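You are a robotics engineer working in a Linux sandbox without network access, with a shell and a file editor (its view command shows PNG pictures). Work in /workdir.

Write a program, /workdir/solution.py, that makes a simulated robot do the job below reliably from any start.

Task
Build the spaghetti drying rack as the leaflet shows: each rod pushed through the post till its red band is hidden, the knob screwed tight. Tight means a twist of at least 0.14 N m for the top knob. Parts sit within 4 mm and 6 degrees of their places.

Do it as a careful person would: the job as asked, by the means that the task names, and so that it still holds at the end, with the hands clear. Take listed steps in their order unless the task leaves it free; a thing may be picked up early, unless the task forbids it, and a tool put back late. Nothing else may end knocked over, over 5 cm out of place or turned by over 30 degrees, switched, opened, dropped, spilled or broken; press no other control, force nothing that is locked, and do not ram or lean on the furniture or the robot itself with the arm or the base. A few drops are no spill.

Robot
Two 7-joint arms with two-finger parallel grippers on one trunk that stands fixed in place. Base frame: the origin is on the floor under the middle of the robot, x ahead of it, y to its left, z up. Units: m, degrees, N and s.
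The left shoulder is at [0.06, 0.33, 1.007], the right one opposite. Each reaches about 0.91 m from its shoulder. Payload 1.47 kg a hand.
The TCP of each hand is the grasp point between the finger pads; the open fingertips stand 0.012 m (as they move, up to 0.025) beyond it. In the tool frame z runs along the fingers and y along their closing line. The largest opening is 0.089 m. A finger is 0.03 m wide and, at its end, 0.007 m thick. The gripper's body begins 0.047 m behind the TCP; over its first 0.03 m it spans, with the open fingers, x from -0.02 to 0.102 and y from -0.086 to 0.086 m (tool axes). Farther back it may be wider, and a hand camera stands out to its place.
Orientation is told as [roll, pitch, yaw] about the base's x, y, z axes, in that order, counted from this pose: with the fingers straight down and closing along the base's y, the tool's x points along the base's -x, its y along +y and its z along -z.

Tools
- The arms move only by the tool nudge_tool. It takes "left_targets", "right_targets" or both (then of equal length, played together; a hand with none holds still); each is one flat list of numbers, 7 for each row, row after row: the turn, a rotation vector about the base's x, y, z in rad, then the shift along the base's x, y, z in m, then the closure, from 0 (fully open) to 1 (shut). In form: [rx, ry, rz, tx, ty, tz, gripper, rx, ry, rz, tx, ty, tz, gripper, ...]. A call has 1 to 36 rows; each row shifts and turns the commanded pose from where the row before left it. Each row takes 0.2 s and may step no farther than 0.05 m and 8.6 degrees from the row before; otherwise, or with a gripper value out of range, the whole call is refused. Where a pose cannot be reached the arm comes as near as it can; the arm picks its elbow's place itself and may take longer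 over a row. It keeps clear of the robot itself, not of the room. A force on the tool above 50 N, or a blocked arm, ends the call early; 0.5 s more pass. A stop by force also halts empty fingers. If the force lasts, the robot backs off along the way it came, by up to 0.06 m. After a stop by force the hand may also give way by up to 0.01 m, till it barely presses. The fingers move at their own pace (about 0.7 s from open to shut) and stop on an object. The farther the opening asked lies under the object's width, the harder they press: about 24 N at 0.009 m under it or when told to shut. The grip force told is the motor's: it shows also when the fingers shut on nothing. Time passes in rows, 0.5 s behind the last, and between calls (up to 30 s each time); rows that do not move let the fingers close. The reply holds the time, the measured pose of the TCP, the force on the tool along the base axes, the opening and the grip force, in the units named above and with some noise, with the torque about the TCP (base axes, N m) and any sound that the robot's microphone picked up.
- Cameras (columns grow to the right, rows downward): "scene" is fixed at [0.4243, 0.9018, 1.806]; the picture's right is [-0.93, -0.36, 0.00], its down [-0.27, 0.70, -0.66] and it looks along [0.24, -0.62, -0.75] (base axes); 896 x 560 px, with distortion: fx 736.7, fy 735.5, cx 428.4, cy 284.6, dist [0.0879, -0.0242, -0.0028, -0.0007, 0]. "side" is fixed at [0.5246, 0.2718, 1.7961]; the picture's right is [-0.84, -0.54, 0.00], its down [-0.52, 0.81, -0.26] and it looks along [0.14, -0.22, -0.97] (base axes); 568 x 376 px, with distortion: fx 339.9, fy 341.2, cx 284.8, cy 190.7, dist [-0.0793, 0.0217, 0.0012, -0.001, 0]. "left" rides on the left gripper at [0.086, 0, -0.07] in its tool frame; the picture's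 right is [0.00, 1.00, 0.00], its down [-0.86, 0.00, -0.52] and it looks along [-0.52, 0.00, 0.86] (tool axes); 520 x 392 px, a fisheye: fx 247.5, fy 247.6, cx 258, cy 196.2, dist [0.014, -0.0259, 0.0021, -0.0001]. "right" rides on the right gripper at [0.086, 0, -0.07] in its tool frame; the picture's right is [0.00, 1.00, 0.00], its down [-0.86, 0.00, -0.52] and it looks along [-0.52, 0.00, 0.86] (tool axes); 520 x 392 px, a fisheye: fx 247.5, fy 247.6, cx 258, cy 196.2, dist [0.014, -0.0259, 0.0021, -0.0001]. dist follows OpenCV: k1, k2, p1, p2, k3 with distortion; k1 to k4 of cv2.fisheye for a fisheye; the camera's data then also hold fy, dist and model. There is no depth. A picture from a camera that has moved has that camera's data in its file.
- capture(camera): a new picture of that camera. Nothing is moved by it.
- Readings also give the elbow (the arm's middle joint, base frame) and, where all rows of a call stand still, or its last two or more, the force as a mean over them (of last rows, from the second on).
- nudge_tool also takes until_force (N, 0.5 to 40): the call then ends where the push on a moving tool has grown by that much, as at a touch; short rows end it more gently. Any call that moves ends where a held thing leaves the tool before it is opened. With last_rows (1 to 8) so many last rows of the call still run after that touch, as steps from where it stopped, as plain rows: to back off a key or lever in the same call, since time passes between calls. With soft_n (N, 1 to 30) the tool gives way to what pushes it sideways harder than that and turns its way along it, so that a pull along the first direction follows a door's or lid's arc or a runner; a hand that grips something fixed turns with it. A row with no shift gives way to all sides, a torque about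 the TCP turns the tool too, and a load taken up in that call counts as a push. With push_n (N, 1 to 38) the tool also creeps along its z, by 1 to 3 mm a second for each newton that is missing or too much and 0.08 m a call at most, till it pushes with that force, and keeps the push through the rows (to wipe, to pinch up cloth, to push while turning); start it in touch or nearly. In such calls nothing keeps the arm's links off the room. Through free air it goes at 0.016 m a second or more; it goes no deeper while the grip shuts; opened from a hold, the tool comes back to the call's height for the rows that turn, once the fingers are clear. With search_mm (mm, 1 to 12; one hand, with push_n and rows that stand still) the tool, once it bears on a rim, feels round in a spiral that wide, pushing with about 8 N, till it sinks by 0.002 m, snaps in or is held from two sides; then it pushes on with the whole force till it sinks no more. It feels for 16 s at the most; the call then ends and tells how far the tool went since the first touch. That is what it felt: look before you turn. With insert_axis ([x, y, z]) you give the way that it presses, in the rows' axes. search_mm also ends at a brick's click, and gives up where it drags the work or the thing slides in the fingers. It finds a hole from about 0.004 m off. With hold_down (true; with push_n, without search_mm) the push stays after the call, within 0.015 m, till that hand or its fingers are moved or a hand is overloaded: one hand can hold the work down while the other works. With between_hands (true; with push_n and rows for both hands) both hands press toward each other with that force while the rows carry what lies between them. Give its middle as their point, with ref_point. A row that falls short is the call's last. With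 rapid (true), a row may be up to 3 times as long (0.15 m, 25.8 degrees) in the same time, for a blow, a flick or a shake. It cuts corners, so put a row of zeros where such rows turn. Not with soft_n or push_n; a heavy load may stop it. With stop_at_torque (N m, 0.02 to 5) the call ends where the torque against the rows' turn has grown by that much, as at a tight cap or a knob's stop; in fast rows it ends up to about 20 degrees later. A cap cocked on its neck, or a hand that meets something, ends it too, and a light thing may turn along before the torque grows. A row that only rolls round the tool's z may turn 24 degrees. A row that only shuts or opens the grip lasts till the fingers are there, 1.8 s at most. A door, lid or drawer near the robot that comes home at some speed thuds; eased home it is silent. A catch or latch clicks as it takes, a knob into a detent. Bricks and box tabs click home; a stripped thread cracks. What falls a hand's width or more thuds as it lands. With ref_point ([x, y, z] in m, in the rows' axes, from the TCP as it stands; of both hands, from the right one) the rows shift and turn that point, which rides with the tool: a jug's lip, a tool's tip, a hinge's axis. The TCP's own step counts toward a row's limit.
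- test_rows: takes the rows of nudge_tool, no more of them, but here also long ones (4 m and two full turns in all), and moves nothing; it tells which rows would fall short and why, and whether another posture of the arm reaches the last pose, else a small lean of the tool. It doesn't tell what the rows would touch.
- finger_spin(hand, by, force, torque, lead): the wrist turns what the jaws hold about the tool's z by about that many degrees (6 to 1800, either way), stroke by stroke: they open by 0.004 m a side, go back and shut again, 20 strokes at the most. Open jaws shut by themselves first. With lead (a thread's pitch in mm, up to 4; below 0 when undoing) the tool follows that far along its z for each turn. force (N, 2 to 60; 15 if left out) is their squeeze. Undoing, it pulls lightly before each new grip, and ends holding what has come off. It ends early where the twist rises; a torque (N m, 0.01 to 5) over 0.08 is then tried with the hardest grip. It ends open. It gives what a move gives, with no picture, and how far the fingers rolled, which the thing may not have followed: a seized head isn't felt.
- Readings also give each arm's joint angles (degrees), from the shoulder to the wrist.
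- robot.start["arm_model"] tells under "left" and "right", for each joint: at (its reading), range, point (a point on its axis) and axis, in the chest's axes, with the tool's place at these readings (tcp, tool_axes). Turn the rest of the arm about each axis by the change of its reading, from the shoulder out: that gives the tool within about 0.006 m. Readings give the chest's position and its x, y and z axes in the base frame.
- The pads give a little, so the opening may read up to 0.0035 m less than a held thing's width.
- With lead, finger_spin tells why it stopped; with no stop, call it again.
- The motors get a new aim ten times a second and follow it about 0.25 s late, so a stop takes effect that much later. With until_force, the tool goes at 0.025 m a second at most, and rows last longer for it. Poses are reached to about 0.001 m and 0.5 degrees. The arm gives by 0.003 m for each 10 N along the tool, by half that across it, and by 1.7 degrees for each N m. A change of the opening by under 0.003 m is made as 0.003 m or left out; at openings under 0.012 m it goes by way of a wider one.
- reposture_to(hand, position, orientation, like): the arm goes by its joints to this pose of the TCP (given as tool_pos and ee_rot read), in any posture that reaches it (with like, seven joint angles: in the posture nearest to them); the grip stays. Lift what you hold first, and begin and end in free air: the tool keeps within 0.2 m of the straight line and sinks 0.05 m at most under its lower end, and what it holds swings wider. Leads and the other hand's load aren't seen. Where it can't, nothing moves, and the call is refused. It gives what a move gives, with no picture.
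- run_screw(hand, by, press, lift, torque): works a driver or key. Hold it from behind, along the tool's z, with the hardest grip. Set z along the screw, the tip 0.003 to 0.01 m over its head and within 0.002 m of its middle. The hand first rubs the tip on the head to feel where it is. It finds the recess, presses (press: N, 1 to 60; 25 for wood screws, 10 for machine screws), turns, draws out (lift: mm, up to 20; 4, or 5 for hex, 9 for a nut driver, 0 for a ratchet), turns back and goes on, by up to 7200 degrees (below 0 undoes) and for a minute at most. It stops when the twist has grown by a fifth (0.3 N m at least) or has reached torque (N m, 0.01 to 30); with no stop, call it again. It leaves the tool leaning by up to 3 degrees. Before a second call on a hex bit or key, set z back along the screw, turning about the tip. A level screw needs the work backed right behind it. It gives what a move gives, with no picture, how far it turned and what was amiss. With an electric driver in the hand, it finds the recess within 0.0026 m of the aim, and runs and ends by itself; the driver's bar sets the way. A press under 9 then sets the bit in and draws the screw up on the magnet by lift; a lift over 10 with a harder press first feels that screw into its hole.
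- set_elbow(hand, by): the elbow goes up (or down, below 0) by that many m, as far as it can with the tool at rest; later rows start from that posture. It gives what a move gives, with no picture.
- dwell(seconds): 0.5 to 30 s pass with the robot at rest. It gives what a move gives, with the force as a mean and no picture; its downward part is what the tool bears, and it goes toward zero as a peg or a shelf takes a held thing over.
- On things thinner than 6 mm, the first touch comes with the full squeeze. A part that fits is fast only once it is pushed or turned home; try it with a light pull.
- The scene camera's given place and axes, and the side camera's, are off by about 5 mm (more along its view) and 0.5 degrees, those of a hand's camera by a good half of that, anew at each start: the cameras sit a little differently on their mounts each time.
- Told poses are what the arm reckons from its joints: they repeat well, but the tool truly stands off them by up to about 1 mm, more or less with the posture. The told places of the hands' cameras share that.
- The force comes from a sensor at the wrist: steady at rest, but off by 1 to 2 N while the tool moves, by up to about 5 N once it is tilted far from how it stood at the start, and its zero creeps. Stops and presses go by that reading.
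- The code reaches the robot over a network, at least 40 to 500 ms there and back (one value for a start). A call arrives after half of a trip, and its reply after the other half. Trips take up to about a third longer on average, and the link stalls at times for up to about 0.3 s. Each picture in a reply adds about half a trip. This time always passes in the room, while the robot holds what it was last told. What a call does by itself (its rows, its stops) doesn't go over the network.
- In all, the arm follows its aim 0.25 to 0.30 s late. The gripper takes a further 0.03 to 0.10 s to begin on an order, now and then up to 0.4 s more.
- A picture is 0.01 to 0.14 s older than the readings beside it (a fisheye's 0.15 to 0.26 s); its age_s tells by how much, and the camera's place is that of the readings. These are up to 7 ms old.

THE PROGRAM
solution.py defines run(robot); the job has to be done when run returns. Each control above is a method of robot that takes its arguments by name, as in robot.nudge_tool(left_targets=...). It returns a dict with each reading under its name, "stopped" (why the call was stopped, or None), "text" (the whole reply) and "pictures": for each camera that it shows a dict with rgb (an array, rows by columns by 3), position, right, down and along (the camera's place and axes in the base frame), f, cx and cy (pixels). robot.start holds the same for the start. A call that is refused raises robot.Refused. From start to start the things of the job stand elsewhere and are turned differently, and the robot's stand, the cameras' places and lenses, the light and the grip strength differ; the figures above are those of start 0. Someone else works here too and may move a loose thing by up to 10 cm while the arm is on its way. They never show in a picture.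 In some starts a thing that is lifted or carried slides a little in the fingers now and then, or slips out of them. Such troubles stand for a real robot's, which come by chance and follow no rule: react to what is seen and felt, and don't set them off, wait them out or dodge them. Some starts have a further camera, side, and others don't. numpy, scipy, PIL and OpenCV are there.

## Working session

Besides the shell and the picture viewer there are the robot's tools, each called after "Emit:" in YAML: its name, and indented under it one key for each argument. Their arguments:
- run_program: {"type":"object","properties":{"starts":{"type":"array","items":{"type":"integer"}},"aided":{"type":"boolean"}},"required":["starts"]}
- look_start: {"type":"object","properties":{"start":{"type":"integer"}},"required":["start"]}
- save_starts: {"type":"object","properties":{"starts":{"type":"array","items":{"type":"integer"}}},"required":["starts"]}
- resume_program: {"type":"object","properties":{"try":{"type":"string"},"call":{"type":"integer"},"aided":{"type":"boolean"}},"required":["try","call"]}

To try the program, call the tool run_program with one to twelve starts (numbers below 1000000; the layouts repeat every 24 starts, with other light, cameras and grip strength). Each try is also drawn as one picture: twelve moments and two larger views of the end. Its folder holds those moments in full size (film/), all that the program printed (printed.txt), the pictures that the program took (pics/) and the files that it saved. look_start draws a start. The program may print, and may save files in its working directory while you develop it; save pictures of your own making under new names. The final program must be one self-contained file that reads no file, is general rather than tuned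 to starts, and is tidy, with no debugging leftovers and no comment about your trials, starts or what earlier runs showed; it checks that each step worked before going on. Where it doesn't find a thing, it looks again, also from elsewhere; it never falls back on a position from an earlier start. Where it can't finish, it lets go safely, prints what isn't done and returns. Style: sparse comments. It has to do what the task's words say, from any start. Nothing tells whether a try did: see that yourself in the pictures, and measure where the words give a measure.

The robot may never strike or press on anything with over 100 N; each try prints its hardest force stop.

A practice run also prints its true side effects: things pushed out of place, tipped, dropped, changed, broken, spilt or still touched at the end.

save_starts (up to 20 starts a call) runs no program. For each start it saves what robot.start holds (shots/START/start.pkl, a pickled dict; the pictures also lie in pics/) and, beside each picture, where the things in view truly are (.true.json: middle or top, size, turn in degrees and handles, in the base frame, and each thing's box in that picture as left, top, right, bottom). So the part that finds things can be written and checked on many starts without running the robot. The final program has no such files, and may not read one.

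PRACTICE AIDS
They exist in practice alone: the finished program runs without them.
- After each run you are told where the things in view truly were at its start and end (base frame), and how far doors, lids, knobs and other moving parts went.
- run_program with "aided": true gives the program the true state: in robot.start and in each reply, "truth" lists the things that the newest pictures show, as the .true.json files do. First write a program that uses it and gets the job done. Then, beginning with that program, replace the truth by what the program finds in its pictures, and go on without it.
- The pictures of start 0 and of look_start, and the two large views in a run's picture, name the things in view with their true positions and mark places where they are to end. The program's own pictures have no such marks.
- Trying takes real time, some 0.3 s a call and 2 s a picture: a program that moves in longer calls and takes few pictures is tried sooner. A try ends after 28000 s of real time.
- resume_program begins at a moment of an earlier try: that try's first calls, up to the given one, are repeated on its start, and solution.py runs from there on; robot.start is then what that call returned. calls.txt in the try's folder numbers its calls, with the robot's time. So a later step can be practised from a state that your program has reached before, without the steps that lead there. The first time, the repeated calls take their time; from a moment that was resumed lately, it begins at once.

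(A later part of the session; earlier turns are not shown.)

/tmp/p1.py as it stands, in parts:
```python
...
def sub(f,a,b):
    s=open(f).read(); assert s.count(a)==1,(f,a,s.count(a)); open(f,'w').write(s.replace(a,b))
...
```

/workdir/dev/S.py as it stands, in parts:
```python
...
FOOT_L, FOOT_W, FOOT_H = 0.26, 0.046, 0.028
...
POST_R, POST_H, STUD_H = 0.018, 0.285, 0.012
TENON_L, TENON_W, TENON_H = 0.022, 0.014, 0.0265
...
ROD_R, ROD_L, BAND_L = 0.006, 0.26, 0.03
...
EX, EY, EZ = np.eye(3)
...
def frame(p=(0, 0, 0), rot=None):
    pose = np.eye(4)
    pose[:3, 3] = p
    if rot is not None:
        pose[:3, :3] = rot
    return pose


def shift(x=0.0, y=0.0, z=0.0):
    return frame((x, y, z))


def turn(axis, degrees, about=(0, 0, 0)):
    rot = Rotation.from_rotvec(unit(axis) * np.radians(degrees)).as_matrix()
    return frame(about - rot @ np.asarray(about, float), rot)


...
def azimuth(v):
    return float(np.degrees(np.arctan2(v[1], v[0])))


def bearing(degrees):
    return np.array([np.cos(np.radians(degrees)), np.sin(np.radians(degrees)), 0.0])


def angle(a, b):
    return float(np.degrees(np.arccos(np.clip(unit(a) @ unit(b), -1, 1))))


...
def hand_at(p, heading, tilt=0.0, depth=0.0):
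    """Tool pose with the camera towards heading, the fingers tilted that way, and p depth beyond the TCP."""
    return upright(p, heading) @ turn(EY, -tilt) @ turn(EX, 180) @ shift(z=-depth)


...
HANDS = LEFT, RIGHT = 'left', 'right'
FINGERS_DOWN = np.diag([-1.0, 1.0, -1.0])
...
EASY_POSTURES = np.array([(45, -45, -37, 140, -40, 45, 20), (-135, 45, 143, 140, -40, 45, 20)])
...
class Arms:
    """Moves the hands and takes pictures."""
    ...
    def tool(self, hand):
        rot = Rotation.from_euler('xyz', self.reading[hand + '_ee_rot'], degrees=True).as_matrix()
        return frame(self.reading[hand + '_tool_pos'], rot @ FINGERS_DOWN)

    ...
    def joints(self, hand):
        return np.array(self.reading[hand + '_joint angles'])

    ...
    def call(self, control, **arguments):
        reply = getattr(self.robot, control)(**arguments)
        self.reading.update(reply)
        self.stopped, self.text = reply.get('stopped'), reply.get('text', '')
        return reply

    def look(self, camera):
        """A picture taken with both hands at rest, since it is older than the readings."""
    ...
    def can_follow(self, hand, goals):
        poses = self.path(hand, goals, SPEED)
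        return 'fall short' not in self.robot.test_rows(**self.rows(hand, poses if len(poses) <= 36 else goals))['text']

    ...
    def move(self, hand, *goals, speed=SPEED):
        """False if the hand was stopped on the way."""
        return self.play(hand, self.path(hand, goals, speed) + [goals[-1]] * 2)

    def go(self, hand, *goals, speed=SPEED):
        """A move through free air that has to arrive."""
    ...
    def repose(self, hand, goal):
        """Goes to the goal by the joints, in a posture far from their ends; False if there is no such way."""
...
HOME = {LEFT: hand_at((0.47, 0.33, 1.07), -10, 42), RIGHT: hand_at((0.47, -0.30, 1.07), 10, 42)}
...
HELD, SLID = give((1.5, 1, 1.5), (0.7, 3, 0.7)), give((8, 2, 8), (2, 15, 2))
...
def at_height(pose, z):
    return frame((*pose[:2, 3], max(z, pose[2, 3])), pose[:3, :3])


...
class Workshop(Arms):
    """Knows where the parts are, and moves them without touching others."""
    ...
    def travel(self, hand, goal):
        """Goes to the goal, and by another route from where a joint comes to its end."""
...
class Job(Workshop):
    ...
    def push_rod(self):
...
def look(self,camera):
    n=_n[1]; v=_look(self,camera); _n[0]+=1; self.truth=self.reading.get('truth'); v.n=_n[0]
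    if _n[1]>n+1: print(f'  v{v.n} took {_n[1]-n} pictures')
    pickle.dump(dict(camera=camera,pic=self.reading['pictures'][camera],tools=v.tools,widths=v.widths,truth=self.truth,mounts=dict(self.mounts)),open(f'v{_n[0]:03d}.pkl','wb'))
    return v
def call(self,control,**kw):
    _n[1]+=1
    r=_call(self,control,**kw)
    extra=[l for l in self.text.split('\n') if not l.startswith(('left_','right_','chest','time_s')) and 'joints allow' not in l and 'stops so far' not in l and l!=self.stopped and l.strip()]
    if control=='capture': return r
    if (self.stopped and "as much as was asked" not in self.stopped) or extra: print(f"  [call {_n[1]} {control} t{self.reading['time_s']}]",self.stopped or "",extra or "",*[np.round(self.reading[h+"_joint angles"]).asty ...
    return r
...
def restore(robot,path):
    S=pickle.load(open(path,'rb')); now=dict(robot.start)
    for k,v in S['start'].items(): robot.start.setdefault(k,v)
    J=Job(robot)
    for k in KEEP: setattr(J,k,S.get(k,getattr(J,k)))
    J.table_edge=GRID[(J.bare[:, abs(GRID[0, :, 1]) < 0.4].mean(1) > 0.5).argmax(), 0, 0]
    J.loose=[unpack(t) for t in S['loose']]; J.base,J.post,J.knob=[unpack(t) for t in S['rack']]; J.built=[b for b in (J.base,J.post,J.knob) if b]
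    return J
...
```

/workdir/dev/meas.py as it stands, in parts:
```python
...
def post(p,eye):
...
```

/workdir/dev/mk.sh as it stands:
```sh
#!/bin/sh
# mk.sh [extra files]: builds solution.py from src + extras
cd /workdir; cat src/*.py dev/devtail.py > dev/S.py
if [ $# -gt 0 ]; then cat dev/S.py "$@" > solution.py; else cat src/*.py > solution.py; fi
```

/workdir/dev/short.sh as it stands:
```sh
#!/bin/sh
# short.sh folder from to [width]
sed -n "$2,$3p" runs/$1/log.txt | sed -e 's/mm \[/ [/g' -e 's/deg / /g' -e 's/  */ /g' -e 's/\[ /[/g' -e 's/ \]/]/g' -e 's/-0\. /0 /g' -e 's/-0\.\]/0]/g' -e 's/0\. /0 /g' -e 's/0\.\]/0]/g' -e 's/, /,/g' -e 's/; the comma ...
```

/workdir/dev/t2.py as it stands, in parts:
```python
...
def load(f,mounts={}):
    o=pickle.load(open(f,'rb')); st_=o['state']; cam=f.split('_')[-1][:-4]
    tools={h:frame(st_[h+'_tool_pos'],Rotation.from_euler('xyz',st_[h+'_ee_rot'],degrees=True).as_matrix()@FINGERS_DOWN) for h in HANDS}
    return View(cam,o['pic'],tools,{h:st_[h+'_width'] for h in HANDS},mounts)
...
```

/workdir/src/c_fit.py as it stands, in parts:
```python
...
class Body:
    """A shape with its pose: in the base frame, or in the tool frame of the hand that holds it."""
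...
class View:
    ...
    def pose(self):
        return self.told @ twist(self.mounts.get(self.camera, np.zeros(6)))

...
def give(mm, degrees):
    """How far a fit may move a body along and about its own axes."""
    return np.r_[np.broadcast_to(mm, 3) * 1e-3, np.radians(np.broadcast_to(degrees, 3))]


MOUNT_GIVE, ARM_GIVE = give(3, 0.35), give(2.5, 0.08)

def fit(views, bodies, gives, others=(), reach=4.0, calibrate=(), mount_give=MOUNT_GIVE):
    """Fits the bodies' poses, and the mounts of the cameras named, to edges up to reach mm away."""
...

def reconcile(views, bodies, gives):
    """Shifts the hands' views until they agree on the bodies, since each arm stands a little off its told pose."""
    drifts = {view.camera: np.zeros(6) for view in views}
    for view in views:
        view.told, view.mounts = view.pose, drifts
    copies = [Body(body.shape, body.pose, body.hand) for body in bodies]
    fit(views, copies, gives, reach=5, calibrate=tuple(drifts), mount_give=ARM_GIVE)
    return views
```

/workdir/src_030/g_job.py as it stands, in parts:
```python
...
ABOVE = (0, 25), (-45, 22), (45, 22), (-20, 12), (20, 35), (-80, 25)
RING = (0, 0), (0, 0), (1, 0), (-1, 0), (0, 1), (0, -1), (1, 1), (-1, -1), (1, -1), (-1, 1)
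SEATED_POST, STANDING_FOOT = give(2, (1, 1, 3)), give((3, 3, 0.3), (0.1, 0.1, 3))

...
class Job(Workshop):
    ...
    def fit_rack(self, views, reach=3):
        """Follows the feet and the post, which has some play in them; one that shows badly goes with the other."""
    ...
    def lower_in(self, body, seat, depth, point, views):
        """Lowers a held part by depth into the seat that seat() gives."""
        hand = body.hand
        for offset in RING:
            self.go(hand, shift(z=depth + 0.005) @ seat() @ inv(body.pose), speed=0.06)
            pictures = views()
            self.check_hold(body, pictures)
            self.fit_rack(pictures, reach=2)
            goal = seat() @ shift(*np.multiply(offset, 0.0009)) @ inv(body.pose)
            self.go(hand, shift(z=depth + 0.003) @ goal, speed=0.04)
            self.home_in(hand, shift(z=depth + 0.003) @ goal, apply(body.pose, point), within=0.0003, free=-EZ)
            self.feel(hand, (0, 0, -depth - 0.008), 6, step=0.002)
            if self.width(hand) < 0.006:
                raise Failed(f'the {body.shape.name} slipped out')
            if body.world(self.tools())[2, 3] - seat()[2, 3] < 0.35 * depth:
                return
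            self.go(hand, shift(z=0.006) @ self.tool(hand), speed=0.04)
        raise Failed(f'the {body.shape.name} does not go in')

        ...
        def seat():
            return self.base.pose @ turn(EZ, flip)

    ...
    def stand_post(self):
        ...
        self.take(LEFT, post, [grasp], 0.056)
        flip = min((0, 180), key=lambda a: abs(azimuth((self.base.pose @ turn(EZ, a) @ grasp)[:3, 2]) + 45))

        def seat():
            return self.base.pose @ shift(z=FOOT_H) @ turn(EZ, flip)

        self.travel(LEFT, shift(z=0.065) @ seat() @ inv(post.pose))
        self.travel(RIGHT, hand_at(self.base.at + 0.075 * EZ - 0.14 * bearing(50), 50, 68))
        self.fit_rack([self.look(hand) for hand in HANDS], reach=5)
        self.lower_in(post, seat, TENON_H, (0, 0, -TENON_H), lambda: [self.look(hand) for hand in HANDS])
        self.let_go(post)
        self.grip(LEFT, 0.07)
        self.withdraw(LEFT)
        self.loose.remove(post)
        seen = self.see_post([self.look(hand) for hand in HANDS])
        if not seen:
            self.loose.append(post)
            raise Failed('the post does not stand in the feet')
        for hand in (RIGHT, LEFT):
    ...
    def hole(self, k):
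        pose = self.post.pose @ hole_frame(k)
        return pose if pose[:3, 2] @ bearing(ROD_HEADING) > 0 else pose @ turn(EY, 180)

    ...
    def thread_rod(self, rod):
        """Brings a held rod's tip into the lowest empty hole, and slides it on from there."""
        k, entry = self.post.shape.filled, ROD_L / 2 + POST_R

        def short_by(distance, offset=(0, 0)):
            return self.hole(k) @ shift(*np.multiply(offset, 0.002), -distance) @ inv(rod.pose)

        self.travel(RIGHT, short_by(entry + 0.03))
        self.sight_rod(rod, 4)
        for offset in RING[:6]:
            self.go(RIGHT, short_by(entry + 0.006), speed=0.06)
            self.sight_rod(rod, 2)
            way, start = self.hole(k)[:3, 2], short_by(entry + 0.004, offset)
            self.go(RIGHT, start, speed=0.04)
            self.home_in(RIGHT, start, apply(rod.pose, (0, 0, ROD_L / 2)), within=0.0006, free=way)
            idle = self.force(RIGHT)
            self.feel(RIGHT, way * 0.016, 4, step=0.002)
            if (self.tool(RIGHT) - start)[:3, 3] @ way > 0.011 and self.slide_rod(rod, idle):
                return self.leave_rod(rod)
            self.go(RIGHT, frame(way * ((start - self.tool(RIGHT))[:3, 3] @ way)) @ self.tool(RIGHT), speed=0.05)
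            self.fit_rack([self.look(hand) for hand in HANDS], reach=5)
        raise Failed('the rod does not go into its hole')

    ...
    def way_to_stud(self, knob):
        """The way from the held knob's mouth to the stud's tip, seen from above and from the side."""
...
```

```bash
cd /workdir && cat > /tmp/e3.py <<'EOF'
exec(open('/tmp/p1.py').read())
sub('src/c_fit.py','give(3, 0.35), give(2.5, 0.08)','give(3, 0.35), give((2.5, 0.3, 0.3), 0.05)')
s=open('src/c_fit.py').read(); i=s.index('def reconcile(')
open('src/c_fit.py','w').write(s[:i]+'''def reconcile(views, bodies, gives):
    """Shifts the last view sideways until all agree on the bodies, since an arm stands a little off its told pose."""
    drift = {views[-1].camera: np.zeros(6)}
    for view in views:
        view.told, view.mounts = view.pose, drift
    copies = [Body(body.shape, body.pose, body.hand) for body in bodies]
    fit(views, copies, gives, reach=5, calibrate=tuple(drift), mount_give=ARM_GIVE)
    return views
''')
sub('src/g_job.py','''            return self.base.pose @ shift(z=FOOT_H) @ turn(EZ, flip)

''','''            return self.base.pose @ shift(z=FOOT_H) @ turn(EZ, flip)

        def views():
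            return reconcile([self.look(hand) for hand in HANDS], [self.base, post], [STANDING_FOOT, HELD])

''')
sub('src/g_job.py','''        self.fit_rack([self.look(hand) for hand in HANDS], reach=5)
        self.lower_in(post, seat, TENON_H, (0, 0, -TENON_H), lambda: [self.look(hand) for hand in HANDS])
''','''        self.fit_rack(views(), reach=5)
        self.lower_in(post, seat, TENON_H, (0, 0, -TENON_H), views)
''')
sub('src/g_job.py','''RING = (0, 0), (0, 0), (1, 0), (-1, 0), (0, 1), (0, -1), (1, 1), (-1, -1), (1, -1), (-1, 1)
''','''SEARCH = 0.001 * np.array([0 * EX] * 2 + [radius * bearing(start + a) for radius, start in ((1.1, 0), (2.2, 0), (1.8, 45))
                                          for a in (0, 180, 90, 270)])
''')
sub('src/g_job.py','''        for offset in RING:
            self.go(hand, shift(z=depth + 0.005)''','''        for offset in SEARCH:
            self.go(hand, shift(z=depth + 0.005)''')
sub('src/g_job.py','seat() @ shift(*np.multiply(offset, 0.0009)) @ inv(body.pose)','seat() @ frame(offset) @ inv(body.pose)')
sub('src/g_job.py','''        def short_by(distance, offset=(0, 0)):
            return self.hole(k) @ shift(*np.multiply(offset, 0.002), -distance) @ inv(rod.pose)''','''        def short_by(distance, offset=0.0):
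            return self.hole(k) @ frame(offset - distance * EZ) @ inv(rod.pose)''')
sub('src/g_job.py','for offset in RING[:6]:','for offset in 1.8 * SEARCH[:6]:')
sub('src/g_job.py','''        for offset in RING:
            for _ in range(4):
                miss = self.way_to_stud(knob) + (*np.multiply(offset, 0.0008), 0)''','''        for offset in 0.9 * SEARCH:
            for _ in range(4):
                miss = self.way_to_stud(knob) + offset''')
EOF
python3 /tmp/e3.py && sh dev/mk.sh dev/empty.py; grep -n "STEP\|offs\|centre " runs/030_start136/log.txt | sed -n 1,60p | cut -c1-170
```

```text
1:STEP finding the parts 0.0 call 0
8:STEP the lower foot 67.7 call 22
24:STEP the upper foot 170.7 call 64
33:STEP the post 200.4 call 84
75:STEP the post 397.1 call 216
116:STEP the post 622.2 call 355
129:STEP rod 1 706.2 call 393
160:STEP rod 2 801.9 call 450
178:STEP rod 3 849.3 call 478
199:STEP rod 4 906.6 call 513
217:STEP rod 5 956.6 call 543
237:STEP rod 6 1013.3 call 578
256:STEP rod 7 1059.7 call 606
277:STEP rod 8 1118.9 call 643
298:STEP rod 9 1178.0 call 680
316:STEP centring the rods up to rod 9 1222.8 call 707
324:  offs [-0.8 -1.  -0.2 -0.3 -0.1  1.   0.4  0.9 -0. ] true [-0.0, -0.8, -0.0, -0.0, -0.1, -0.2, -0.2, -0.3, -0.2]
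325:STEP the knob 1252.3 call 720
344:STEP tightening the knob 1294.3 call 745
354:STEP centring the rods up to rod 9 1484.0 call 767
362:  offs [-4.7 -4.7 -4.  -2.8 -1.9  0.   0.2  1.2  3.6] true [0.0, -0.7, -0.7, -0.4, -1.9, -1.3, -1.4, -1.3, -1.7]
363:  centre 1
368:  centre 2
373:  centre 3
378:  centre 4
383:  centre 9
394:  offs [ 5.2  4.2  5.5  0.5 -2.5 -2.8 -3.9 -3.3 -6.4] true [4.2, 3.7, 5.7, 1.6, -1.7, -1.0, -1.1, -0.9, -3.5]
395:  centre 1
400:  centre 2
405:  centre 3
410:  centre 6
415:  centre 7
420:  centre 8
425:  centre 9
437:  offs [ 0.8  1.9  2.2  1.8 -0.7  3.4  1.7  0.1  0. ] true [-0.7, 0.1, 0.8, 1.7, -1.2, 2.1, 3.6, 2.6, 3.6]
438:  centre 6
449:  offs [-1.9 -0.2  1.5  2.9  0.9 -1.2  3.3  2.6  2.4] true [-0.7, 0.1, 0.7, 1.7, -1.3, -1.2, 3.5, 2.5, 3.7]
453:STEP centring the rods up to rod 9 1842.3 call 953
460:  offs [-1.1 -0.5  0.   1.1 -0.8 -1.5  3.2  2.6  3.1] true [-1.0, -0.0, 0.8, 1.9, -0.9, -0.8, 3.8, 2.4, 3.1]
461:  centre 7
467:  centre 8
473:  centre 9
484:  offs [-0.2  0.2  0.5  1.4 -1.1 -2.1 -0.8 -1.7 -1. ] true [-0.9, 0.1, 0.8, 1.7, -1.4, -1.5, -0.7, -0.6, -0.3]
485:STEP None 1943.6 call 1002
```

```bash
cd /workdir && sh dev/short.sh 030_start136 344 394 175; echo; grep -n "STEP\|offs\|centre \|Trouble" runs/030_start139/log.txt | sed -n 10,60p | cut -c1-170
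```

```text
STEP tightening the knob 1294.3 call 745
 v214 rack 0.91 [3.9 -1.8 0] [0 0 0.7] err [1,0,-2]; 0.87 [0.2 -0.5 0.3] [-0.2 -0.1 0.7] err [-2,0,-2]; tilt 0.4
 feel right 28 went 28.6 False F[-1.9 0.6 0.3]
 feel right 60 went 60.3 False F[-2.1 0.4 0]
 v215 rack 0.97 [-1.9 0.5 0] [0 0 0] err [-1,1,-2]; 0.87 [0 0.1 0.1] [0 0 0] err [-2,0,-2]; tilt 0.4
 [call 756 finger_spin t1358.7] ['fingers rolled: 720.0','strokes: 5']
 [call 758 finger_spin t1411.2] ['fingers rolled: 720.0','strokes: 5']
 [call 760 finger_spin t1471.7] the twist at the wrist rose to the torque asked for ['fingers rolled: 671.0','strokes: 6','stopped: the twist at the wrist rose to the torque a
 v217 rack 0.65 [-2. 4.6 0] [0 0 -0.5] err [-3,5,-2]; 0.53 [-1.3 0 1.9] [0 0.7 -0.5] err [-1,0,-1]; tilt 1.1
 stud right [0.4 -0.4 13.1]
STEP centring the rods up to rod 9 1484.0 call 767
 repose right True [-59,-12,42,77,-154,-72,156] [32,-40,-17,117,-16,59,7]
 v220 rack 0.95 [2.8 -3.5 0] [0 0 0.2] err [0,2,-2]; 0.39 [2.8 -3.5 0] [0 0 0.2] err [2,-3,-1]; tilt 1.1
 v218 rods -4.7 -4.9 -4.0 -2.8 -1.9 0.0 1.8 2.4 3.6
 v220 rack 0.84 [1. 0.2 0] [0 0 0.1] err [1,2,-2]; 0.14 [1. 0.2 0] [0 0 0.1] err [3,-3,-1]; tilt 1.1
 v219 rods -5.3 -4.7 -4.3 -3.2 -2.3 -0.0 0.2 1.2 4.0
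 v220 rack 0.92 [-1.7 -0.9 0] [0 0 0.1] err [-1,1,-2]; 0.12 [-1.7 -0.9 0] [0 0 0.1] err [1,-4,-1]; tilt 1.1
 v220 rods -4.6 -4.2 -3.6 -2.6 -1.7 0.1 0.1 1.1 1.4
 offs [-4.7 -4.7 -4. -2.8 -1.9 0 0.2 1.2 3.6] true [0.0,-0.7,-0.7,-0.4,-1.9,-1.3,-1.4,-1.3,-1.7]
 centre 1
 v221 rack 0.89 [2. -0.7 -0.1] [0 0 0] err [2,1,-2]; 0.60 [2.3 0.5 0] [0 0.1 0] err [3,-3,-1]; tilt 1.2
 v221 rods -4.9 -9.6 -5.6 -3.0 - - - - -
 feel left 40 went 40.0 False F[-0.8 -0.8 0.2]
 feel left 5 went 4.6 False F[-0.4 -0.4 0.2]
 centre 2
 v222 rack 0.88 [0.3 0.5 0] [0 0 0] err [2,1,-2]; 0.65 [1. 0.5 0] [0.1 0 0] err [4,-3,-1]; tilt 1.2
 v222 rods -0.4 -6.6 -7.0 -5.6 -3.4 0.6 - - -
 feel left 40 went 40.8 False F[-0.8 -0.7 0.6]
 feel left 5 went 4.4 False F[-0.8 -0.9 0.4]
 centre 3
 v223 rack 0.94 [-0.3 0.6 0] [0 0 -0.1] err [2,2,-2]; 0.77 [1.1 1.3 0] [0.1 0 -0.1] err [5,-2,-1]; tilt 1.2
 v223 rods 0.9 -1.2 - -7.9 -6.5 -3.3 0.2 - -
 feel left 40 went 39.8 False F[-0.6 -0.9 1.]
 feel left 4 went 4.6 False F[-0.7 -1.3 1.]
 centre 4
 v224 rack 0.94 [-0.1 0 0] [0 0 0] err [1,2,-2]; 0.83 [0.7 1.9 0] [0.1 0 0] err [6,0,-1]; tilt 1.1
 v224 rods 2.3 -0.3 -0.2 -12.0 -5.1 -5.3 -3.8 1.2 -
 feel left 40 went 40.5 False F[-0.4 -0.9 1.]
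 feel left 3 went 2.5 False F[-0.6 -1. 1.]
 centre 9
 v225 rack 0.74 [-3.1 2.4 0] [0 0 -0.1] err [-2,4,-2]; 0.31 [-3.1 2.4 -0.1] [0 0 -0.1] err [3,2,-1]; tilt 1.1
 v225 rods - 0.7 1.3 -2.3 -3.8 -3.2 -2.7 -1.4 -
 feel right 40 went 40.0 False F[-1.3 -0.6 -1.]
 feel right 4 went 3.3 False F[-1.6 -0.3 -0.9]
 v228 rack 0.93 [1.6 -2. 0] [0 0 0] err [0,2,-2]; 0.42 [-0.4 0.4 0] [-0.2 -0.3 0] err [2,3,-1]; tilt 0.8
 v226 rods 6.0 4.2 5.5 0.6 -2.6 -3.2 -3.3 -3.3 -6.8
 v228 rack 0.97 [1.2 -0.7 0] [0 0 0.1] err [1,1,-2]; 0.13 [1.2 -0.7 0] [0 0 0.1] err [3,2,-1]; tilt 0.8
 v227 rods 5.2 3.6 5.0 0.4 -2.5 -2.8 -4.3 -3.8 -6.1
 v228 rack 0.85 [-1.8 -0.3 0] [0 0 0] err [-1,1,-2]; 0.12 [-1.8 -0.3 0] [0 0 0] err [1,2,-1]; tilt 0.8
 v228 rods 5.2 4.3 6.1 0.5 -2.0 -2.5 -3.9 -2.2 -6.4
 offs [5.2 4.2 5.5 0.5 -2.5 -2.8 -3.9 -3.3 -6.4] true [4.2,3.7,5.7,1.6,-1.7,-1.0,-1.1,-0.9,-3.5]

86:STEP rod 2 398.1 call 188
109:STEP rod 3 489.8 call 234
131:STEP rod 4 559.0 call 274
153:STEP rod 5 622.7 call 311
175:STEP rod 6 693.2 call 351
198:STEP rod 7 763.4 call 391
221:STEP rod 8 831.9 call 431
257:Trouble with rod 8: the right hand did not arrive (out of reach).
263:STEP centring the rods up to rod 8 928.6 call 490
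270:  offs [-0.  -1.4  0.1 -0.2 -0.6 -0.4 -0.8  3.2] true [-0.0, -1.4, -0.0, -1.0, -1.0, -0.8, -1.5, 39.3]
271:  centre 8
282:  offs [-0.3 -2.  -0.6 -1.3 -1.4 -0.8 -1.   4.4] true [-0.1, -1.4, 0.0, -1.0, -0.9, -0.7, -1.4, 38.3]
283:  centre 8
295:  offs [-0.3 -1.7 -0.7 -1.2 -1.4 -0.9 -1.2  8.4] true [-0.1, -1.4, 0.0, -1.0, -0.9, -0.7, -1.3, 38.3]
296:  centre 8
300:Trouble with centring the rods up to rod 8: the fingers missed rod 8.
306:STEP centring the rods up to rod 8 1080.5 call 562
313:  offs [ 0.4 -1.   0.3 -0.6 -0.9 -0.6 -1.3 38.5] true [0.0, -1.4, -0.0, -1.0, -1.0, -0.8, -1.4, 38.3]
314:  centre 8
326:  offs [  1.8  -1.3  -3.8  -6.2 -10.1 -16.6  -3.   32.4] true [0.9, 0.2, -0.0, -0.2, -3.8, -9.3, 3.7, 38.9]
327:  centre 3
333:  centre 4
338:  centre 5
343:  centre 6
349:  centre 7
354:  centre 8
360:  offs [ 1.8 -1.3  0.   0.   0.   0.   0.   0. ] true [-0.0, -0.0, 3.2, 6.2, 7.4, 6.8, 5.8, 39.5]
361:Trouble with centring the rods up to rod 8: the rack is not where it was.
368:STEP rod 9 1324.5 call 682
393:STEP centring the rods up to rod 9 1410.4 call 728
401:  offs [ 0.4 -0.2  3.3  5.4  6.3  6.2  4.8  3.4 -0.4] true [0.9, -0.0, 3.6, 6.4, 7.1, 6.4, 5.0, 38.6, -1.1]
402:  centre 3
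407:  centre 4
412:  centre 5
417:  centre 6
422:  centre 7
427:  centre 8
439:  offs [ 0.5 -0.1 -0.3 -0.5  0.1 -0.1 -0.4  2.8 -0.3] true [1.0, -0.0, 0.0, 0.1, 1.2, 0.2, 0.2, 38.7, -1.0]
440:  centre 8
451:  offs [ 0.6 -0.1 -0.3 -0.5  0.  -0.2 -0.6  4.7 -0.5] true [1.0, -0.0, 0.0, 0.1, 1.1, 0.2, 0.2, 37.9, -0.9]
452:  centre 8
465:  offs [ 0.9  0.1 -0.4 -0.6 -0.1 -0.5 -0.8 31.1 -0.6] true [1.0, -0.0, 0.0, 0.1, 1.3, 0.4, 0.5, 34.6, -0.6]
466:Trouble with centring the rods up to rod 9: a rod stays off centre.
469:STEP centring the rods up to rod 9 1661.8 call 863
476:  offs [ 0.4  0.2 -0.1  0.3  0.9  0.7 -0.2 34.2  0.3] true [1.0, -0.0, 0.0, 0.0, 1.0, 0.0, 0.0, 34.1, -1.0]
477:  centre 8
488:  offs [ 0.4  0.1  0.1  0.3  0.9  1.1  0.2 18.1  0.9] true [1.0, -0.0, 0.0, 0.0, 1.0, 0.9, -0.1, 20.2, 1.1]
489:  centre 8
501:  offs [ 0.2 -0.  -0.2  0.1  0.7  1.3  1.1  3.   3.9] true [1.0, -0.0, 0.0, 0.0, 1.1, 1.1, 1.5, 2.9, 3.3]
502:  centre 8
507:  centre 9
```

```bash
cd /workdir && sh dev/short.sh 030_start139 221 262 260; sh dev/short.sh 030_start139 314 322 200; grep -n "site" runs/030_start139/log.txt; grep -n -B3 -A8 "call.*reach" runs/030_start137/log.txt | cut -c1-260 | head -50
```

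```text
STEP rod 8 831.9 call 431
 v124 rack 0.93 [0.1 -0.2 0] [0 0 0] err [0,0,-1]; 0.89 [0.3 -0.1 -0.3] [0.1 -0.5 1.] err [0,0,-1]; tilt 0.1
 v125 rack 0.88 [0 0 0] [0 0 0.1] err [1,0,-1]; 0.83 [0 -0.1 -0.1] [0 0 0] err [0,0,-3]; tilt 0.1
 spin -27 lift 0.0 -> -16; hand 88
 v126 refit rod 0.95 [3. 0.2 -2.] [0 -0.6 0] err [0,0,0]
 v127 refit rod 0.95 [-0.1 0.8 -0.9] [0.1 0.1 0] err [-1,0,1]
 feel right 30 went 27.7 True F[0.3 -0.6 0.2]
 v128 hold rod 0.91 moved [-0.1 -0.4 -0.2] [0 -0.1 0.1] err [-2,1,1] w0.0116
 v129 hold rod 0.96 moved [0.5 0.2 0.3] [0 0 0] err [0,-1,1] w0.0116
 v129 rack 0.94 [0.7 -2.1 0.1] [0 0 0] err [0,1,-1]; 0.75 [0.6 -0.4 0.1] [0.1 0 0.3] err [-1,0,-2]; tilt 0.2
 v130 hold rod 0.92 moved [0.4 0.1 0.2] [0.1 -0.2 -0.1] err [-1,0,1] w0.0116
 v130 rack 0.90 [0 -0.3 0] [0 0 -0.1] err [0,1,-1]; 0.71 [0.1 -0.1 0.2] [0 0 0] err [-1,0,-2]; tilt 0.2
 feel right 16 went 16.2 False F[-0.2 -0.9 -0.4]
 [call 458 nudge_tool t875.0] ['right hand out of reach,approached as far as the arm can: row 15 (row 15: the arm is stretched; short by 0.005 m and 0.0 degrees)'] [-164,-66,142,26,-88,-86,96]
 feel right 120 went 67.2 True F[0 -0.9 -1.]
 [call 459 nudge_tool t876.2] ['right hand out of reach,approached as far as the arm can: row 3 (row 3: the arm is stretched; short by 0.005 m and 0.0 degrees)'] [-163,-65,143,28,-89,-85,95]
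 feel right 53 went 9.6 True F[0.1 -1.2 -0.5]
 v132 rack 0.85 [-0.2 0.6 0] [0 0 0] err [0,1,-1]; 0.75 [0 0 0] [-0.1 -0.2 -0.9] err [0,0,-2]; tilt 0.4
 v133 hold rod 0.91 moved [0 -0.1 0] [-0.2 -0.4 0.2] err [0,-1,1] w0.0116
 v133 rack 0.93 [0.2 0 0] [0 0 0] err [0,1,-1]; 0.73 [0.1 0 -0.1] [-0.1 0.2 0.5] err [-1,0,-2]; tilt 0.2
 feel right 16 went 16.4 False F[-0.2 -1.1 -1.1]
 [call 467 nudge_tool t890.8] ['right hand out of reach,approached as far as the arm can: row 18 (row 18: the arm is stretched; short by 0.006 m and 0.0 degrees)'] [-162,-66,142,27,-87,-84,95]
 feel right 120 went 85.1 True F[-0.1 -1.1 -0.4]
 [call 468 nudge_tool t891.8] ['right hand out of reach,approached as far as the arm can: row 2 (row 2: the arm is stretched; short by 0.005 m and 0.0 degrees)'] [-162,-66,142,28,-87,-84,95]
 feel right 35 went 4.9 True F[0.3 -0.7 -0.6]
 v134 hold rod 0.85 moved [0.1 0.3 0.1] [-0.2 0.1 0.1] err [0,-1,0] w0.0116
 v134 rack 0.91 [0.3 -0.2 0] [0 0 0.2] err [0,1,-1]; 0.76 [0.2 -0.3 0.1] [0.1 -0.1 0.5] err [-1,0,-2]; tilt 0.3
 [call 470 nudge_tool t893.5] ['right hand out of reach,approached as far as the arm can: row 2 (row 2: the arm is stretched; short by 0.005 m and 0.0 degrees)'] [-162,-66,142,28,-87,-84,96]
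 feel right 47 went 4.0 True F[0.9 -1.7 -0.8]
 [call 471 nudge_tool t894.6] ['right hand out of reach,approached as far as the arm can: row 2 (row 2: the arm is stretched; short by 0.005 m and 0.0 degrees)'] [-160,-64,144,31,-89,-83,94]
 feel right 43 went 1.7 True F[0.4 -6.7 1.9]
 [call 473 nudge_tool t896.9] ['right hand out of reach,approached as far as the arm can: row 2 (row 2: the arm is stretched; short by 0.005 m and 0.0 degrees)'] [-161,-65,143,29,-89,-83,96]
 feel right 41 went 2.3 True F[0.8 -8.5 2.1]
 [call 475 nudge_tool t899.5] ['right hand out of reach,approached as far as the arm can: row 3 (row 3: the arm is stretched; short by 0.006 m and 0.0 degrees)'] [-162,-66,144,25,-89,-82,98]
 feel right 39 went 5.9 True F[-0.8 -15.6 4.9]
 [call 478 nudge_tool t903.4] ['right hand out of reach,approached as far as the arm can: row 5 (row 5: the arm is stretched; short by 0.006 m and 0.0 degrees)'] [-163,-63,144,24,-89,-85,100]
Trouble with rod 8: the right hand did not arrive (out of reach).
 repose right True [-167,7,169,74,-175,-70,172] [-128,45,153,116,-31,64,18]
 feel left 60 went 59.9 False F[-0.2 0.2 0.1]
 v137 rack 0.95 [-1.6 -0.3 0.1] [0 0 -1.4] err [1,0,-1]; 0.81 [-1.8 -0.7 -1.] [-0.3 0.2 -0.7] err [1,-1,-2]; tilt 0.4
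 band 0
 v137 survey [('fee',0.95,[1,0,-1]),('pos',0.81,[1,-1,-2]),('kno',0.71,[2,0,0])] rods 1
 centre 8
 v160 rack 0.95 [-1. 1. 0] [0 0 0.1] err [2,0,-1]; 0.77 [0.2 0 0.1] [0 0.1 0.2] err [1,0,-1]; tilt 0.2
 v160 rods 0.1 -1.0 -0.0 -0.9 -1.3 -0.6 -1.2 46.1
 feel left 40 went 40.1 False F[-0.3 1. -0.2]
 feel left 38 went 37.2 False F[-0.3 -3.2 -0.6]
 feel left 1 went 1.7 False F[0.2 -3.1 -0.6]
 v163 rack 0.88 [-6. -4.1 0] [0 0 0.9] err [0,0,-1]; 0.62 [0.2 -0.8 0] [0.4 0.1 0] err [-5,-4,-1]; tilt 0.6
 v161 rods - -1.3 -3.8 -6.2 -10.2 -16.6 -3.0 32.4
 v163 rack 0.87 [-0.6 0 0] [0 0 0.3] err [1,0,-1]; 0.14 [-0.6 -0.1 0] [0 0 0] err [-5,-4,-1]; tilt 0.6
8:  site [0.632  0.132  0.7398] room 0.144
275-  v163 hold rod 0.93 moved [ 0. -0.  0.]mm [-0.1 -0.1  0. ]deg err [0, -1, 0] w0.0115
276-  v163 rack 0.98 [0.1 0.4 0. ]mm [-0.   0.  -0.1]deg err [1, 1, -1]; 0.89 [ 0.1 -0.1  0.1]mm [-0.1  0.  -0.4]deg err [0, 0, -2]; tilt 0.1
277-  feel right 17 went 16.7 False F[ 0.6 -0.6  0.1]
278:  [call 559 nudge_tool t1259.6]  ['right hand out of reach, approached as far as the arm can: row 1 (row 1: the arm is stretched; short by 0.005 m and 1.0 degrees)'] [9, 63, 33, 24, -157, -71, 111]
279-Trouble with rod 9: the right hand did not arrive (out of reach).
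280-  feel right 60 went 61.2 False F[-0.2 -0.7  0.3]
281-  repose right True [-68, -13, 47, 76, -150, -74, 154] [-128, 45, 153, 116, -31, 65, 18]
282-  feel left 60 went 59.6 False F[0.  0.3 0.3]
283-  v166 rack 0.67 [-0.4 -0.4  0.2]mm [ 0. -0.  0.]deg err [1, 1, -1]; 0.56 [-0.3 -0.4 -0.3]mm [0.1 0.2 1.4]deg err [1, 0, -1]; tilt 0.0
284-  repose right True [-140, 41, 158, 117, -22, 61, 11] [-136, 43, 156, 117, -25, 62, 14]
285-  v167 survey [('fee', 0.67, [1, 1, -1]), ('pos', 0.56, [1, 0, -1]), ('kno', 0.68, [4, -1, 2])] rods 0
286-STEP the knob 1314.4 call 579
```

```bash
cd /workdir && sed -n 455,459p runs/030_start139/calls.txt | cut -c1-300; for d in runs/029_* runs/030_*; do echo -n "$(basename $d | cut -c10-) $(grep -o 'site \[[^]]*' $d/log.txt | head -1 | cut -c7-20) : "; awk '/^STEP/{s=$2 $3} /repose right/{printf "%s ", s}' $d/log.txt; echo; done; python3 - <<'EOF'
import pickle,numpy as np
S=pickle.load(open('/workdir/runs/030_start139/s832.pkl','rb'))['start']
m=S['arm_model']['right']
for k,v in m.items(): print(k,np.round(v,3).tolist())
EOF
```

```text
455 750.5 s test_rows
456 754.1 s nudge_tool
457 756.6 s nudge_tool
458 760.9 s reposture_to
459 761.0 s test_rows
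120 0.596  0.114   : findingthe rod1 rod2 rod3 rod4 rod5 rod6 rod7 rod8 rod9 centringthe 
121 0.596  0.108   : findingthe thepost rod1 rod2 rod3 rod4 rod5 rod6 rod7 rod8 rod9 centringthe 
122 0.596  0.114   : findingthe rod1 rod2 rod3 rod4 rod5 rod6 rod7 rod8 centringthe 
123 0.602  0.108   : findingthe rod1 rod2 rod3 rod4 rod4 rod4 rod5 rod6 rod7 rod8 rod9 centringthe 
124 0.602  0.108   : findingthe findingthe rod1 rod2 rod3 rod4 rod5 rod6 rod7 rod8 centringthe 
125 0.59   0.036   : findingthe thepost rod1 rod2 rod3 rod4 rod5 rod6 rod7 rod8 rod9 tighteningthe centringthe 
126 0.596  0.054   : findingthe findingthe rod1 rod2 rod3 rod4 rod5 rod6 rod7 rod8 rod9 centringthe 
127 0.596  0.108   : findingthe findingthe rod1 rod2 rod3 rod4 rod5 rod6 centringthe 
128 0.614  0.084   : findingthe findingthe rod1 rod2 rod3 rod4 rod5 rod6 rod7 rod8 rod9 centringthe 
129 0.596 0.114 0. : findingthe rod2 rod3 rod4 rod5 rod6 rod7 rod8 rod9 centringthe 
130 0.584  0.03    : findingthe findingthe rod1 rod2 rod3 rod4 rod5 rod7 centringthe 
131 0.596  0.108   : findingthe rod1 rod2 rod3 rod4 rod5 rod6 rod7 rod8 rod9 centringthe 
132 0.596  0.054   : findingthe findingthe rod1 rod2 rod3 rod4 rod5 rod6 rod7 rod8 rod9 theknob theknob theknob theknob centringthe 
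133 0.602 0.186 0. : findingthe thepost rod1 rod2 rod3 rod4 rod5 rod6 rod7 rod8 rod9 centringthe 
134 0.596  0.054   : findingthe rod1 rod2 rod3 rod4 rod5 rod6 rod7 rod8 rod9 centringthe 
135 0.602  0.15    : findingthe thepost rod1 rod2 rod3 rod4 rod5 rod6 rod7 rod8 rod9 centringthe 
136 0.602  0.114   : findingthe thepost centringthe 
137 0.602  0.12    : findingthe rod1 rod2 rod3 rod4 rod5 rod6 rod7 rod8 rod9 rod9 centringthe 
138 0.596  0.114   : findingthe findingthe rod1 rod2 rod3 rod4 rod5 rod6 rod7 rod8 rod9 centringthe 
139 0.632  0.132   : findingthe thepost rod1 rod2 rod2 rod3 rod4 rod5 rod6 rod7 rod8 centringthe 
140 0.596  0.108   : findingthe findingthe rod1 rod2 rod3 rod4 rod5 rod6 rod7 rod7 rod8 rod9 centringthe 
141 0.602  0.156   : findingthe rod1 rod2 rod3 rod4 rod5 rod6 rod7 rod8 rod9 centringthe 
142 0.596  0.114   : findingthe rod1 rod2 rod3 rod4 rod5 rod6 rod7 rod8 rod9 centringthe 
143 0.596  0.108   : findingthe rod1 rod2 rod3 rod4 rod5 rod6 rod7 rod8 rod9 centringthe 
at [-39.11, 7.58, -3.52, 100.73, 0.5, 71.68, 137.26]
range [[-175.0, 175.0], [-116.0, 118.0], [-175.0, 175.0], [-3.0, 181.0], [-175.0, 175.0], [-95.0, 178.0], [-175.0, 175.0]]
point [[0.06, -0.33, 0.0], [0.06, -0.33, 0.0], [0.09, -0.354, 0.29], [0.128, -0.39, 0.284], [0.385, -0.626, 0.25], [0.385, -0.626, 0.25], [0.441, -0.678, 0.153]]
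axis [[0.0, 0.0, 1.0], [0.631, 0.776, 0.0], [0.102, -0.083, 0.991], [0.677, 0.736, -0.008], [0.697, -0.645, -0.314], [0.679, 0.734, 0.0], [0.001, -0.0, -1.0]]Traceback (most recent call last):
  File "<stdin>", line 4, in <module>
    return _wrapfunc(a, 'round', decimals=decimals, out=out)
    return _wrapit(obj, method, *args, **kwds)
    result = getattr(arr, method)(*args, **kwds)
numpy._core._exceptions._UFuncOutputCastingError: Cannot cast ufunc 'multiply' output from dtype('float64') to dtype('bool') with casting rule 'same_kind'
```

```bash
cd /workdir && grep -n " 831\.\| 832\.\| 833\." runs/030_start139/calls.txt | head; cat dev/x20.py | head -30; cat > dev/x21.py <<'EOF'

def _run(robot):
    J=restore(robot,'/workdir/runs/030_start139/s832.pkl')
    pl=Arms.play
    def play(self,hand,poses,**o):
        if hand==RIGHT and not o and len(poses)>8:
            for i in range(0,len(poses),5):
                r=pl(self,hand,poses[i:i+5]); t=self.tool(hand)
                print('     ',np.round(t[:3,3],2),'head',round(azimuth(t[:3,0])),'tilt',round(angle(t[:3,2],-EZ)),np.round(self.joints(hand)).astype(int).tolist())
                if not r: return r
            return r
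        return pl(self,hand,poses,**o)
    Arms.play=play
    print(J.joints(RIGHT))
    def thread(rod):
        k,entry=J.post.shape.filled,ROD_L/2+POST_R
        sb=lambda d: J.hole(k)@shift(z=-d)@inv(rod.pose)
        print('picked',J.joints(RIGHT))
        J.travel(RIGHT,sb(entry+0.03))
        print('follow',J.can_follow(RIGHT,[sb(0)]))
    J.thread_rod=thread
    J.push_rod()
EOF
sh dev/mk.sh dev/x21.py
```

```text
504:504 831.9 s nudge_tool
505:505 832.9 s nudge_tool

def _run(robot):
    A=Workshop(robot); h=RIGHT
    A.repose(LEFT,HOME[LEFT])
    J=lambda: np.round(A.joints(h)).astype(int).tolist()
    for y,z in ((-0.13,.885),(-0.156,.907),(-0.184,.93),(-0.30,1.01)):
        pick=hand_at((0.603,y,0.826),3,58); goal=hand_at((0.55,-0.155,z),79,58)
        for name,route in (('direct',[goal]),
              ('t40',[shift(z=.07)@hand_at(pick[:3,3],20,40),shift(z=.05)@hand_at(goal[:3,3],60,40),goal]),
              ('mid35',[hand_at((pick[:3,3]+goal[:3,3])/2+.09*EZ,25,35),goal]),
              ('up',[hand_at((0.53,y-.03,z+.12),10,45),goal])):
            Arms.call(A,'reposture_to',hand=h,position=HOME[h][:3,3].tolist(),orientation=Rotation.from_matrix(HOME[h][:3,:3]@FINGERS_DOWN).as_euler('xyz',degrees=True).tolist(),like=[-135,45,143,140,-40,45,20]); A.aim[h]=HOME[h]
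            A.move(h,shift(z=.035)@pick,speed=.24); a=J(); A.move(h,shift(z=-.02)@pick); b=J(); A.move(h,pick)
            out=[]
            ok=A.can_follow(h,route); t=A.reading['time_s']
            for g in route:
                r=A.move(h,g,speed=.24); out.append(J())
                if not r: break
            print(y,name,a if name=='direct' else '',b if name=='direct' else '',ok,r,out,round(A.reading['time_s']-t,1))
            A.aim[h]=A.tool(h); A.move(h,at_height(A.aim[h],1.15))
    print('end'); 
```

Emit:
resume_program:
  try: "030_start139"
  call: 504
  aided: true

```text
start 139: the program ran to its end; ended at 824 s after 4 calls; force stops 0; side effects: drier rod on the floor; drier rod on the floor; picture: runs/031_start139/film.png
truly, at the start (base frame, m): lower foot middle [0.767, 0.123, 0.754], turned -97.0 degrees; upper foot middle [0.782, 0.325, 0.762], turned 0.0 degrees; rack post middle [0.751, 0.421, 0.766], turned -90.0 degrees; drying rod middle [0.696, -0.097, 0.766], turned 3.0 degrees; drying rod middle [0.698, -0.126, 0.766], turned 3.0 degrees; drying rod middle [0.699, -0.155, 0.766], turned 3.0 degrees; drying rod middle [0.7, -0.184, 0.766], turned 3.0 degrees; drying rod middle [0.702, -0.215, 0.766], turned 3.0 degrees; drying rod middle [0.703, -0.242, 0.766], turned 3.0 degrees; drying rod middle [0.704, -0.271, 0.766], turned 3.0 degrees; drying rod middle [0.706, -0.302, 0.766], turned 3.0 degrees; drying rod middle [0.707, -0.329, 0.766], turned 3.0 degrees; top knob middle [0.605, 0.348, 0.766], turned 157.0 degrees; tumbler middle [0.466, -0.764, 0.674], turned 180.0 degrees; post board middle [0.75, 0.37, 0.751], turned -90.0 degrees; bread roll middle [0.636, -0.749, 0.658]
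truly, at the end (base frame, m): lower foot middle [0.646, 0.148, 0.754], turned 39.0 degrees; upper foot middle [0.646, 0.148, 0.754], turned 129.0 degrees; rack post middle [0.646, 0.148, 0.903], turned 39.0 degrees; drying rod middle [0.646, 0.148, 0.866], turned -39.0 degrees; drying rod middle [0.648, 0.148, 0.887], turned -21.0 degrees; drying rod middle [0.583, -0.141, 0.043], turned -169.0 degrees; drying rod middle [0.649, 0.149, 0.929], turned 18.0 degrees; drying rod middle [0.317, -0.19, 0.006], turned -106.0 degrees; drying rod middle [0.642, 0.141, 0.971], turned 59.0 degrees; drying rod middle [0.641, 0.011, 0.766], turned 79.0 degrees; drying rod middle [0.703, -0.298, 0.766], turned 2.0 degrees; drying rod middle [0.705, -0.327, 0.766], turned 2.0 degrees; top knob middle [0.605, 0.348, 0.766], turned 157.0 degrees; post board middle [0.75, 0.37, 0.751], turned -90.0 degrees; rod board middle [0.7, -0.211, 0.753], turned -88.0 degrees
```

```bash
cd /workdir && cat runs/031_start139/log.txt | cut -c1-200 | tail -20; cat > dev/x22.py <<'EOF'

def _run(robot):
    A=Workshop(robot); h=RIGHT
    A.repose(LEFT,HOME[LEFT])
    J=lambda: np.round(A.joints(h)).astype(int).tolist()
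    def home(like):
        Arms.call(A,'reposture_to',hand=h,position=HOME[h][:3,3].tolist(),orientation=Rotation.from_matrix(HOME[h][:3,:3]@FINGERS_DOWN).as_euler('xyz',degrees=True).tolist(),like=list(like)); A.aim[h]=HOME[h]
    for like in EASY_POSTURES.tolist():
      for y,hd in ((-0.31,3),(-0.15,3),(-0.31,-15)):
        pick=hand_at((0.61,y,0.815),hd,58); end=hand_at((0.625,0.065,1.04),80,58); goal=frame(-0.18*bearing(80))@end
        up=at_height(pick,1.04)
        for name,route in (('direct',[goal]),
              ('pitch',[shift(z=.12)@pick@turn(EY,-20),hand_at((0.55,-0.2,1.12),30,25),hand_at((0.58,-0.13,1.12),75,35),goal]),
              ('home',[hand_at((0.5,y,1.07),0,35),goal]),
              ('outward',[hand_at((0.5,y,1.0),-20,40),hand_at((0.5,y,1.1),0,25),goal])):
            home(like)
            A.move(h,shift(z=.035)@pick); A.move(h,shift(z=-.02)@pick); b=J(); A.move(h,pick)
            out=[]; t=A.reading['time_s']
            ok=A.can_follow(h,route+[end])
            for g in route:
                r=A.move(h,g); out.append(J())
                if not r: break
            print(like[0],y,hd,name,b if name=='direct' else '',ok,r,A.can_follow(h,[end]),out,round(A.reading['time_s']-t,1))
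            A.aim[h]=A.tool(h); A.move(h,at_height(A.aim[h],1.15))
    print('end')
EOF
sh dev/mk.sh dev/x22.py
```

```text
  File "solution.py", line 2284, in _run
    J.push_rod()
    ~~~~~~~~~~^^
  File "solution.py", line 1755, in push_rod
    self.turn_rack(lambda: self.hole(k)[:3, 2])
    ~~~~~~~~~~~~~~^^^^^^^^^^^^^^^^^^^^^^^^^^^^^
  File "solution.py", line 1725, in turn_rack
    self.hold_post(ROD_HEADING + swing)
    ~~~~~~~~~~~~~~^^^^^^^^^^^^^^^^^^^^^
  File "solution.py", line 1691, in hold_post
    self.fit_rack([self.look(LEFT)])
    ~~~~~~~~~~~~~^^^^^^^^^^^^^^^^^^^
  File "solution.py", line 2192, in fr
    try: _fr(self,views,reach)
         ~~~^^^^^^^^^^^^^^^^^^
  File "solution.py", line 1447, in fit_rack
    raise Failed('the rack is not where it was')
<run_path>.Failed: the rack is not where it was

real 10
```

Emit:
run_program:
  starts: [139]
  aided: true

```text
start 139: the program ran to its end; ended at 452 s after 229 calls; force stops 0; side effects: none; picture: runs/032_start139/film.png
truly, at the start (base frame, m): lower foot middle [0.767, 0.123, 0.754], turned -97.0 degrees; upper foot middle [0.782, 0.325, 0.762], turned 0.0 degrees; rack post middle [0.751, 0.421, 0.766], turned -90.0 degrees; drying rod middle [0.696, -0.097, 0.766], turned 3.0 degrees; drying rod middle [0.698, -0.126, 0.766], turned 3.0 degrees; drying rod middle [0.699, -0.155, 0.766], turned 3.0 degrees; drying rod middle [0.7, -0.184, 0.766], turned 3.0 degrees; drying rod middle [0.702, -0.215, 0.766], turned 3.0 degrees; drying rod middle [0.703, -0.242, 0.766], turned 3.0 degrees; drying rod middle [0.704, -0.271, 0.766], turned 3.0 degrees; drying rod middle [0.706, -0.302, 0.766], turned 3.0 degrees; drying rod middle [0.707, -0.329, 0.766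], turned 3.0 degrees; top knob middle [0.605, 0.348, 0.766], turned 157.0 degrees; tumbler middle [0.466, -0.764, 0.674], turned 180.0 degrees; post board middle [0.75, 0.37, 0.751], turned -90.0 degrees; bread roll middle [0.636, -0.749, 0.658]
truly, at the end (base frame, m): lower foot middle [0.767, 0.123, 0.754], turned -97.0 degrees; upper foot middle [0.782, 0.325, 0.762], turned 0.0 degrees; rack post middle [0.751, 0.421, 0.766], turned -90.0 degrees; drying rod middle [0.696, -0.097, 0.766], turned 3.0 degrees; drying rod middle [0.698, -0.126, 0.766], turned 3.0 degrees; drying rod middle [0.699, -0.155, 0.766], turned 3.0 degrees; drying rod middle [0.7, -0.184, 0.766], turned 3.0 degrees; drying rod middle [0.702, -0.215, 0.766], turned 3.0 degrees; drying rod middle [0.703, -0.242, 0.766], turned 3.0 degrees; drying rod middle [0.704, -0.271, 0.766], turned 3.0 degrees; drying rod middle [0.706, -0.302, 0.766], turned 3.0 degrees; drying rod middle [0.707, -0.329, 0.766], turned 3.0 degrees; top knob middle [0.605, 0.348, 0.766], turned 157.0 degrees; rod board middle [0.702, -0.214, 0.753], turned -87.0 degrees; post board middle [0.75, 0.37, 0.751], turned -90.0 degrees
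end
```

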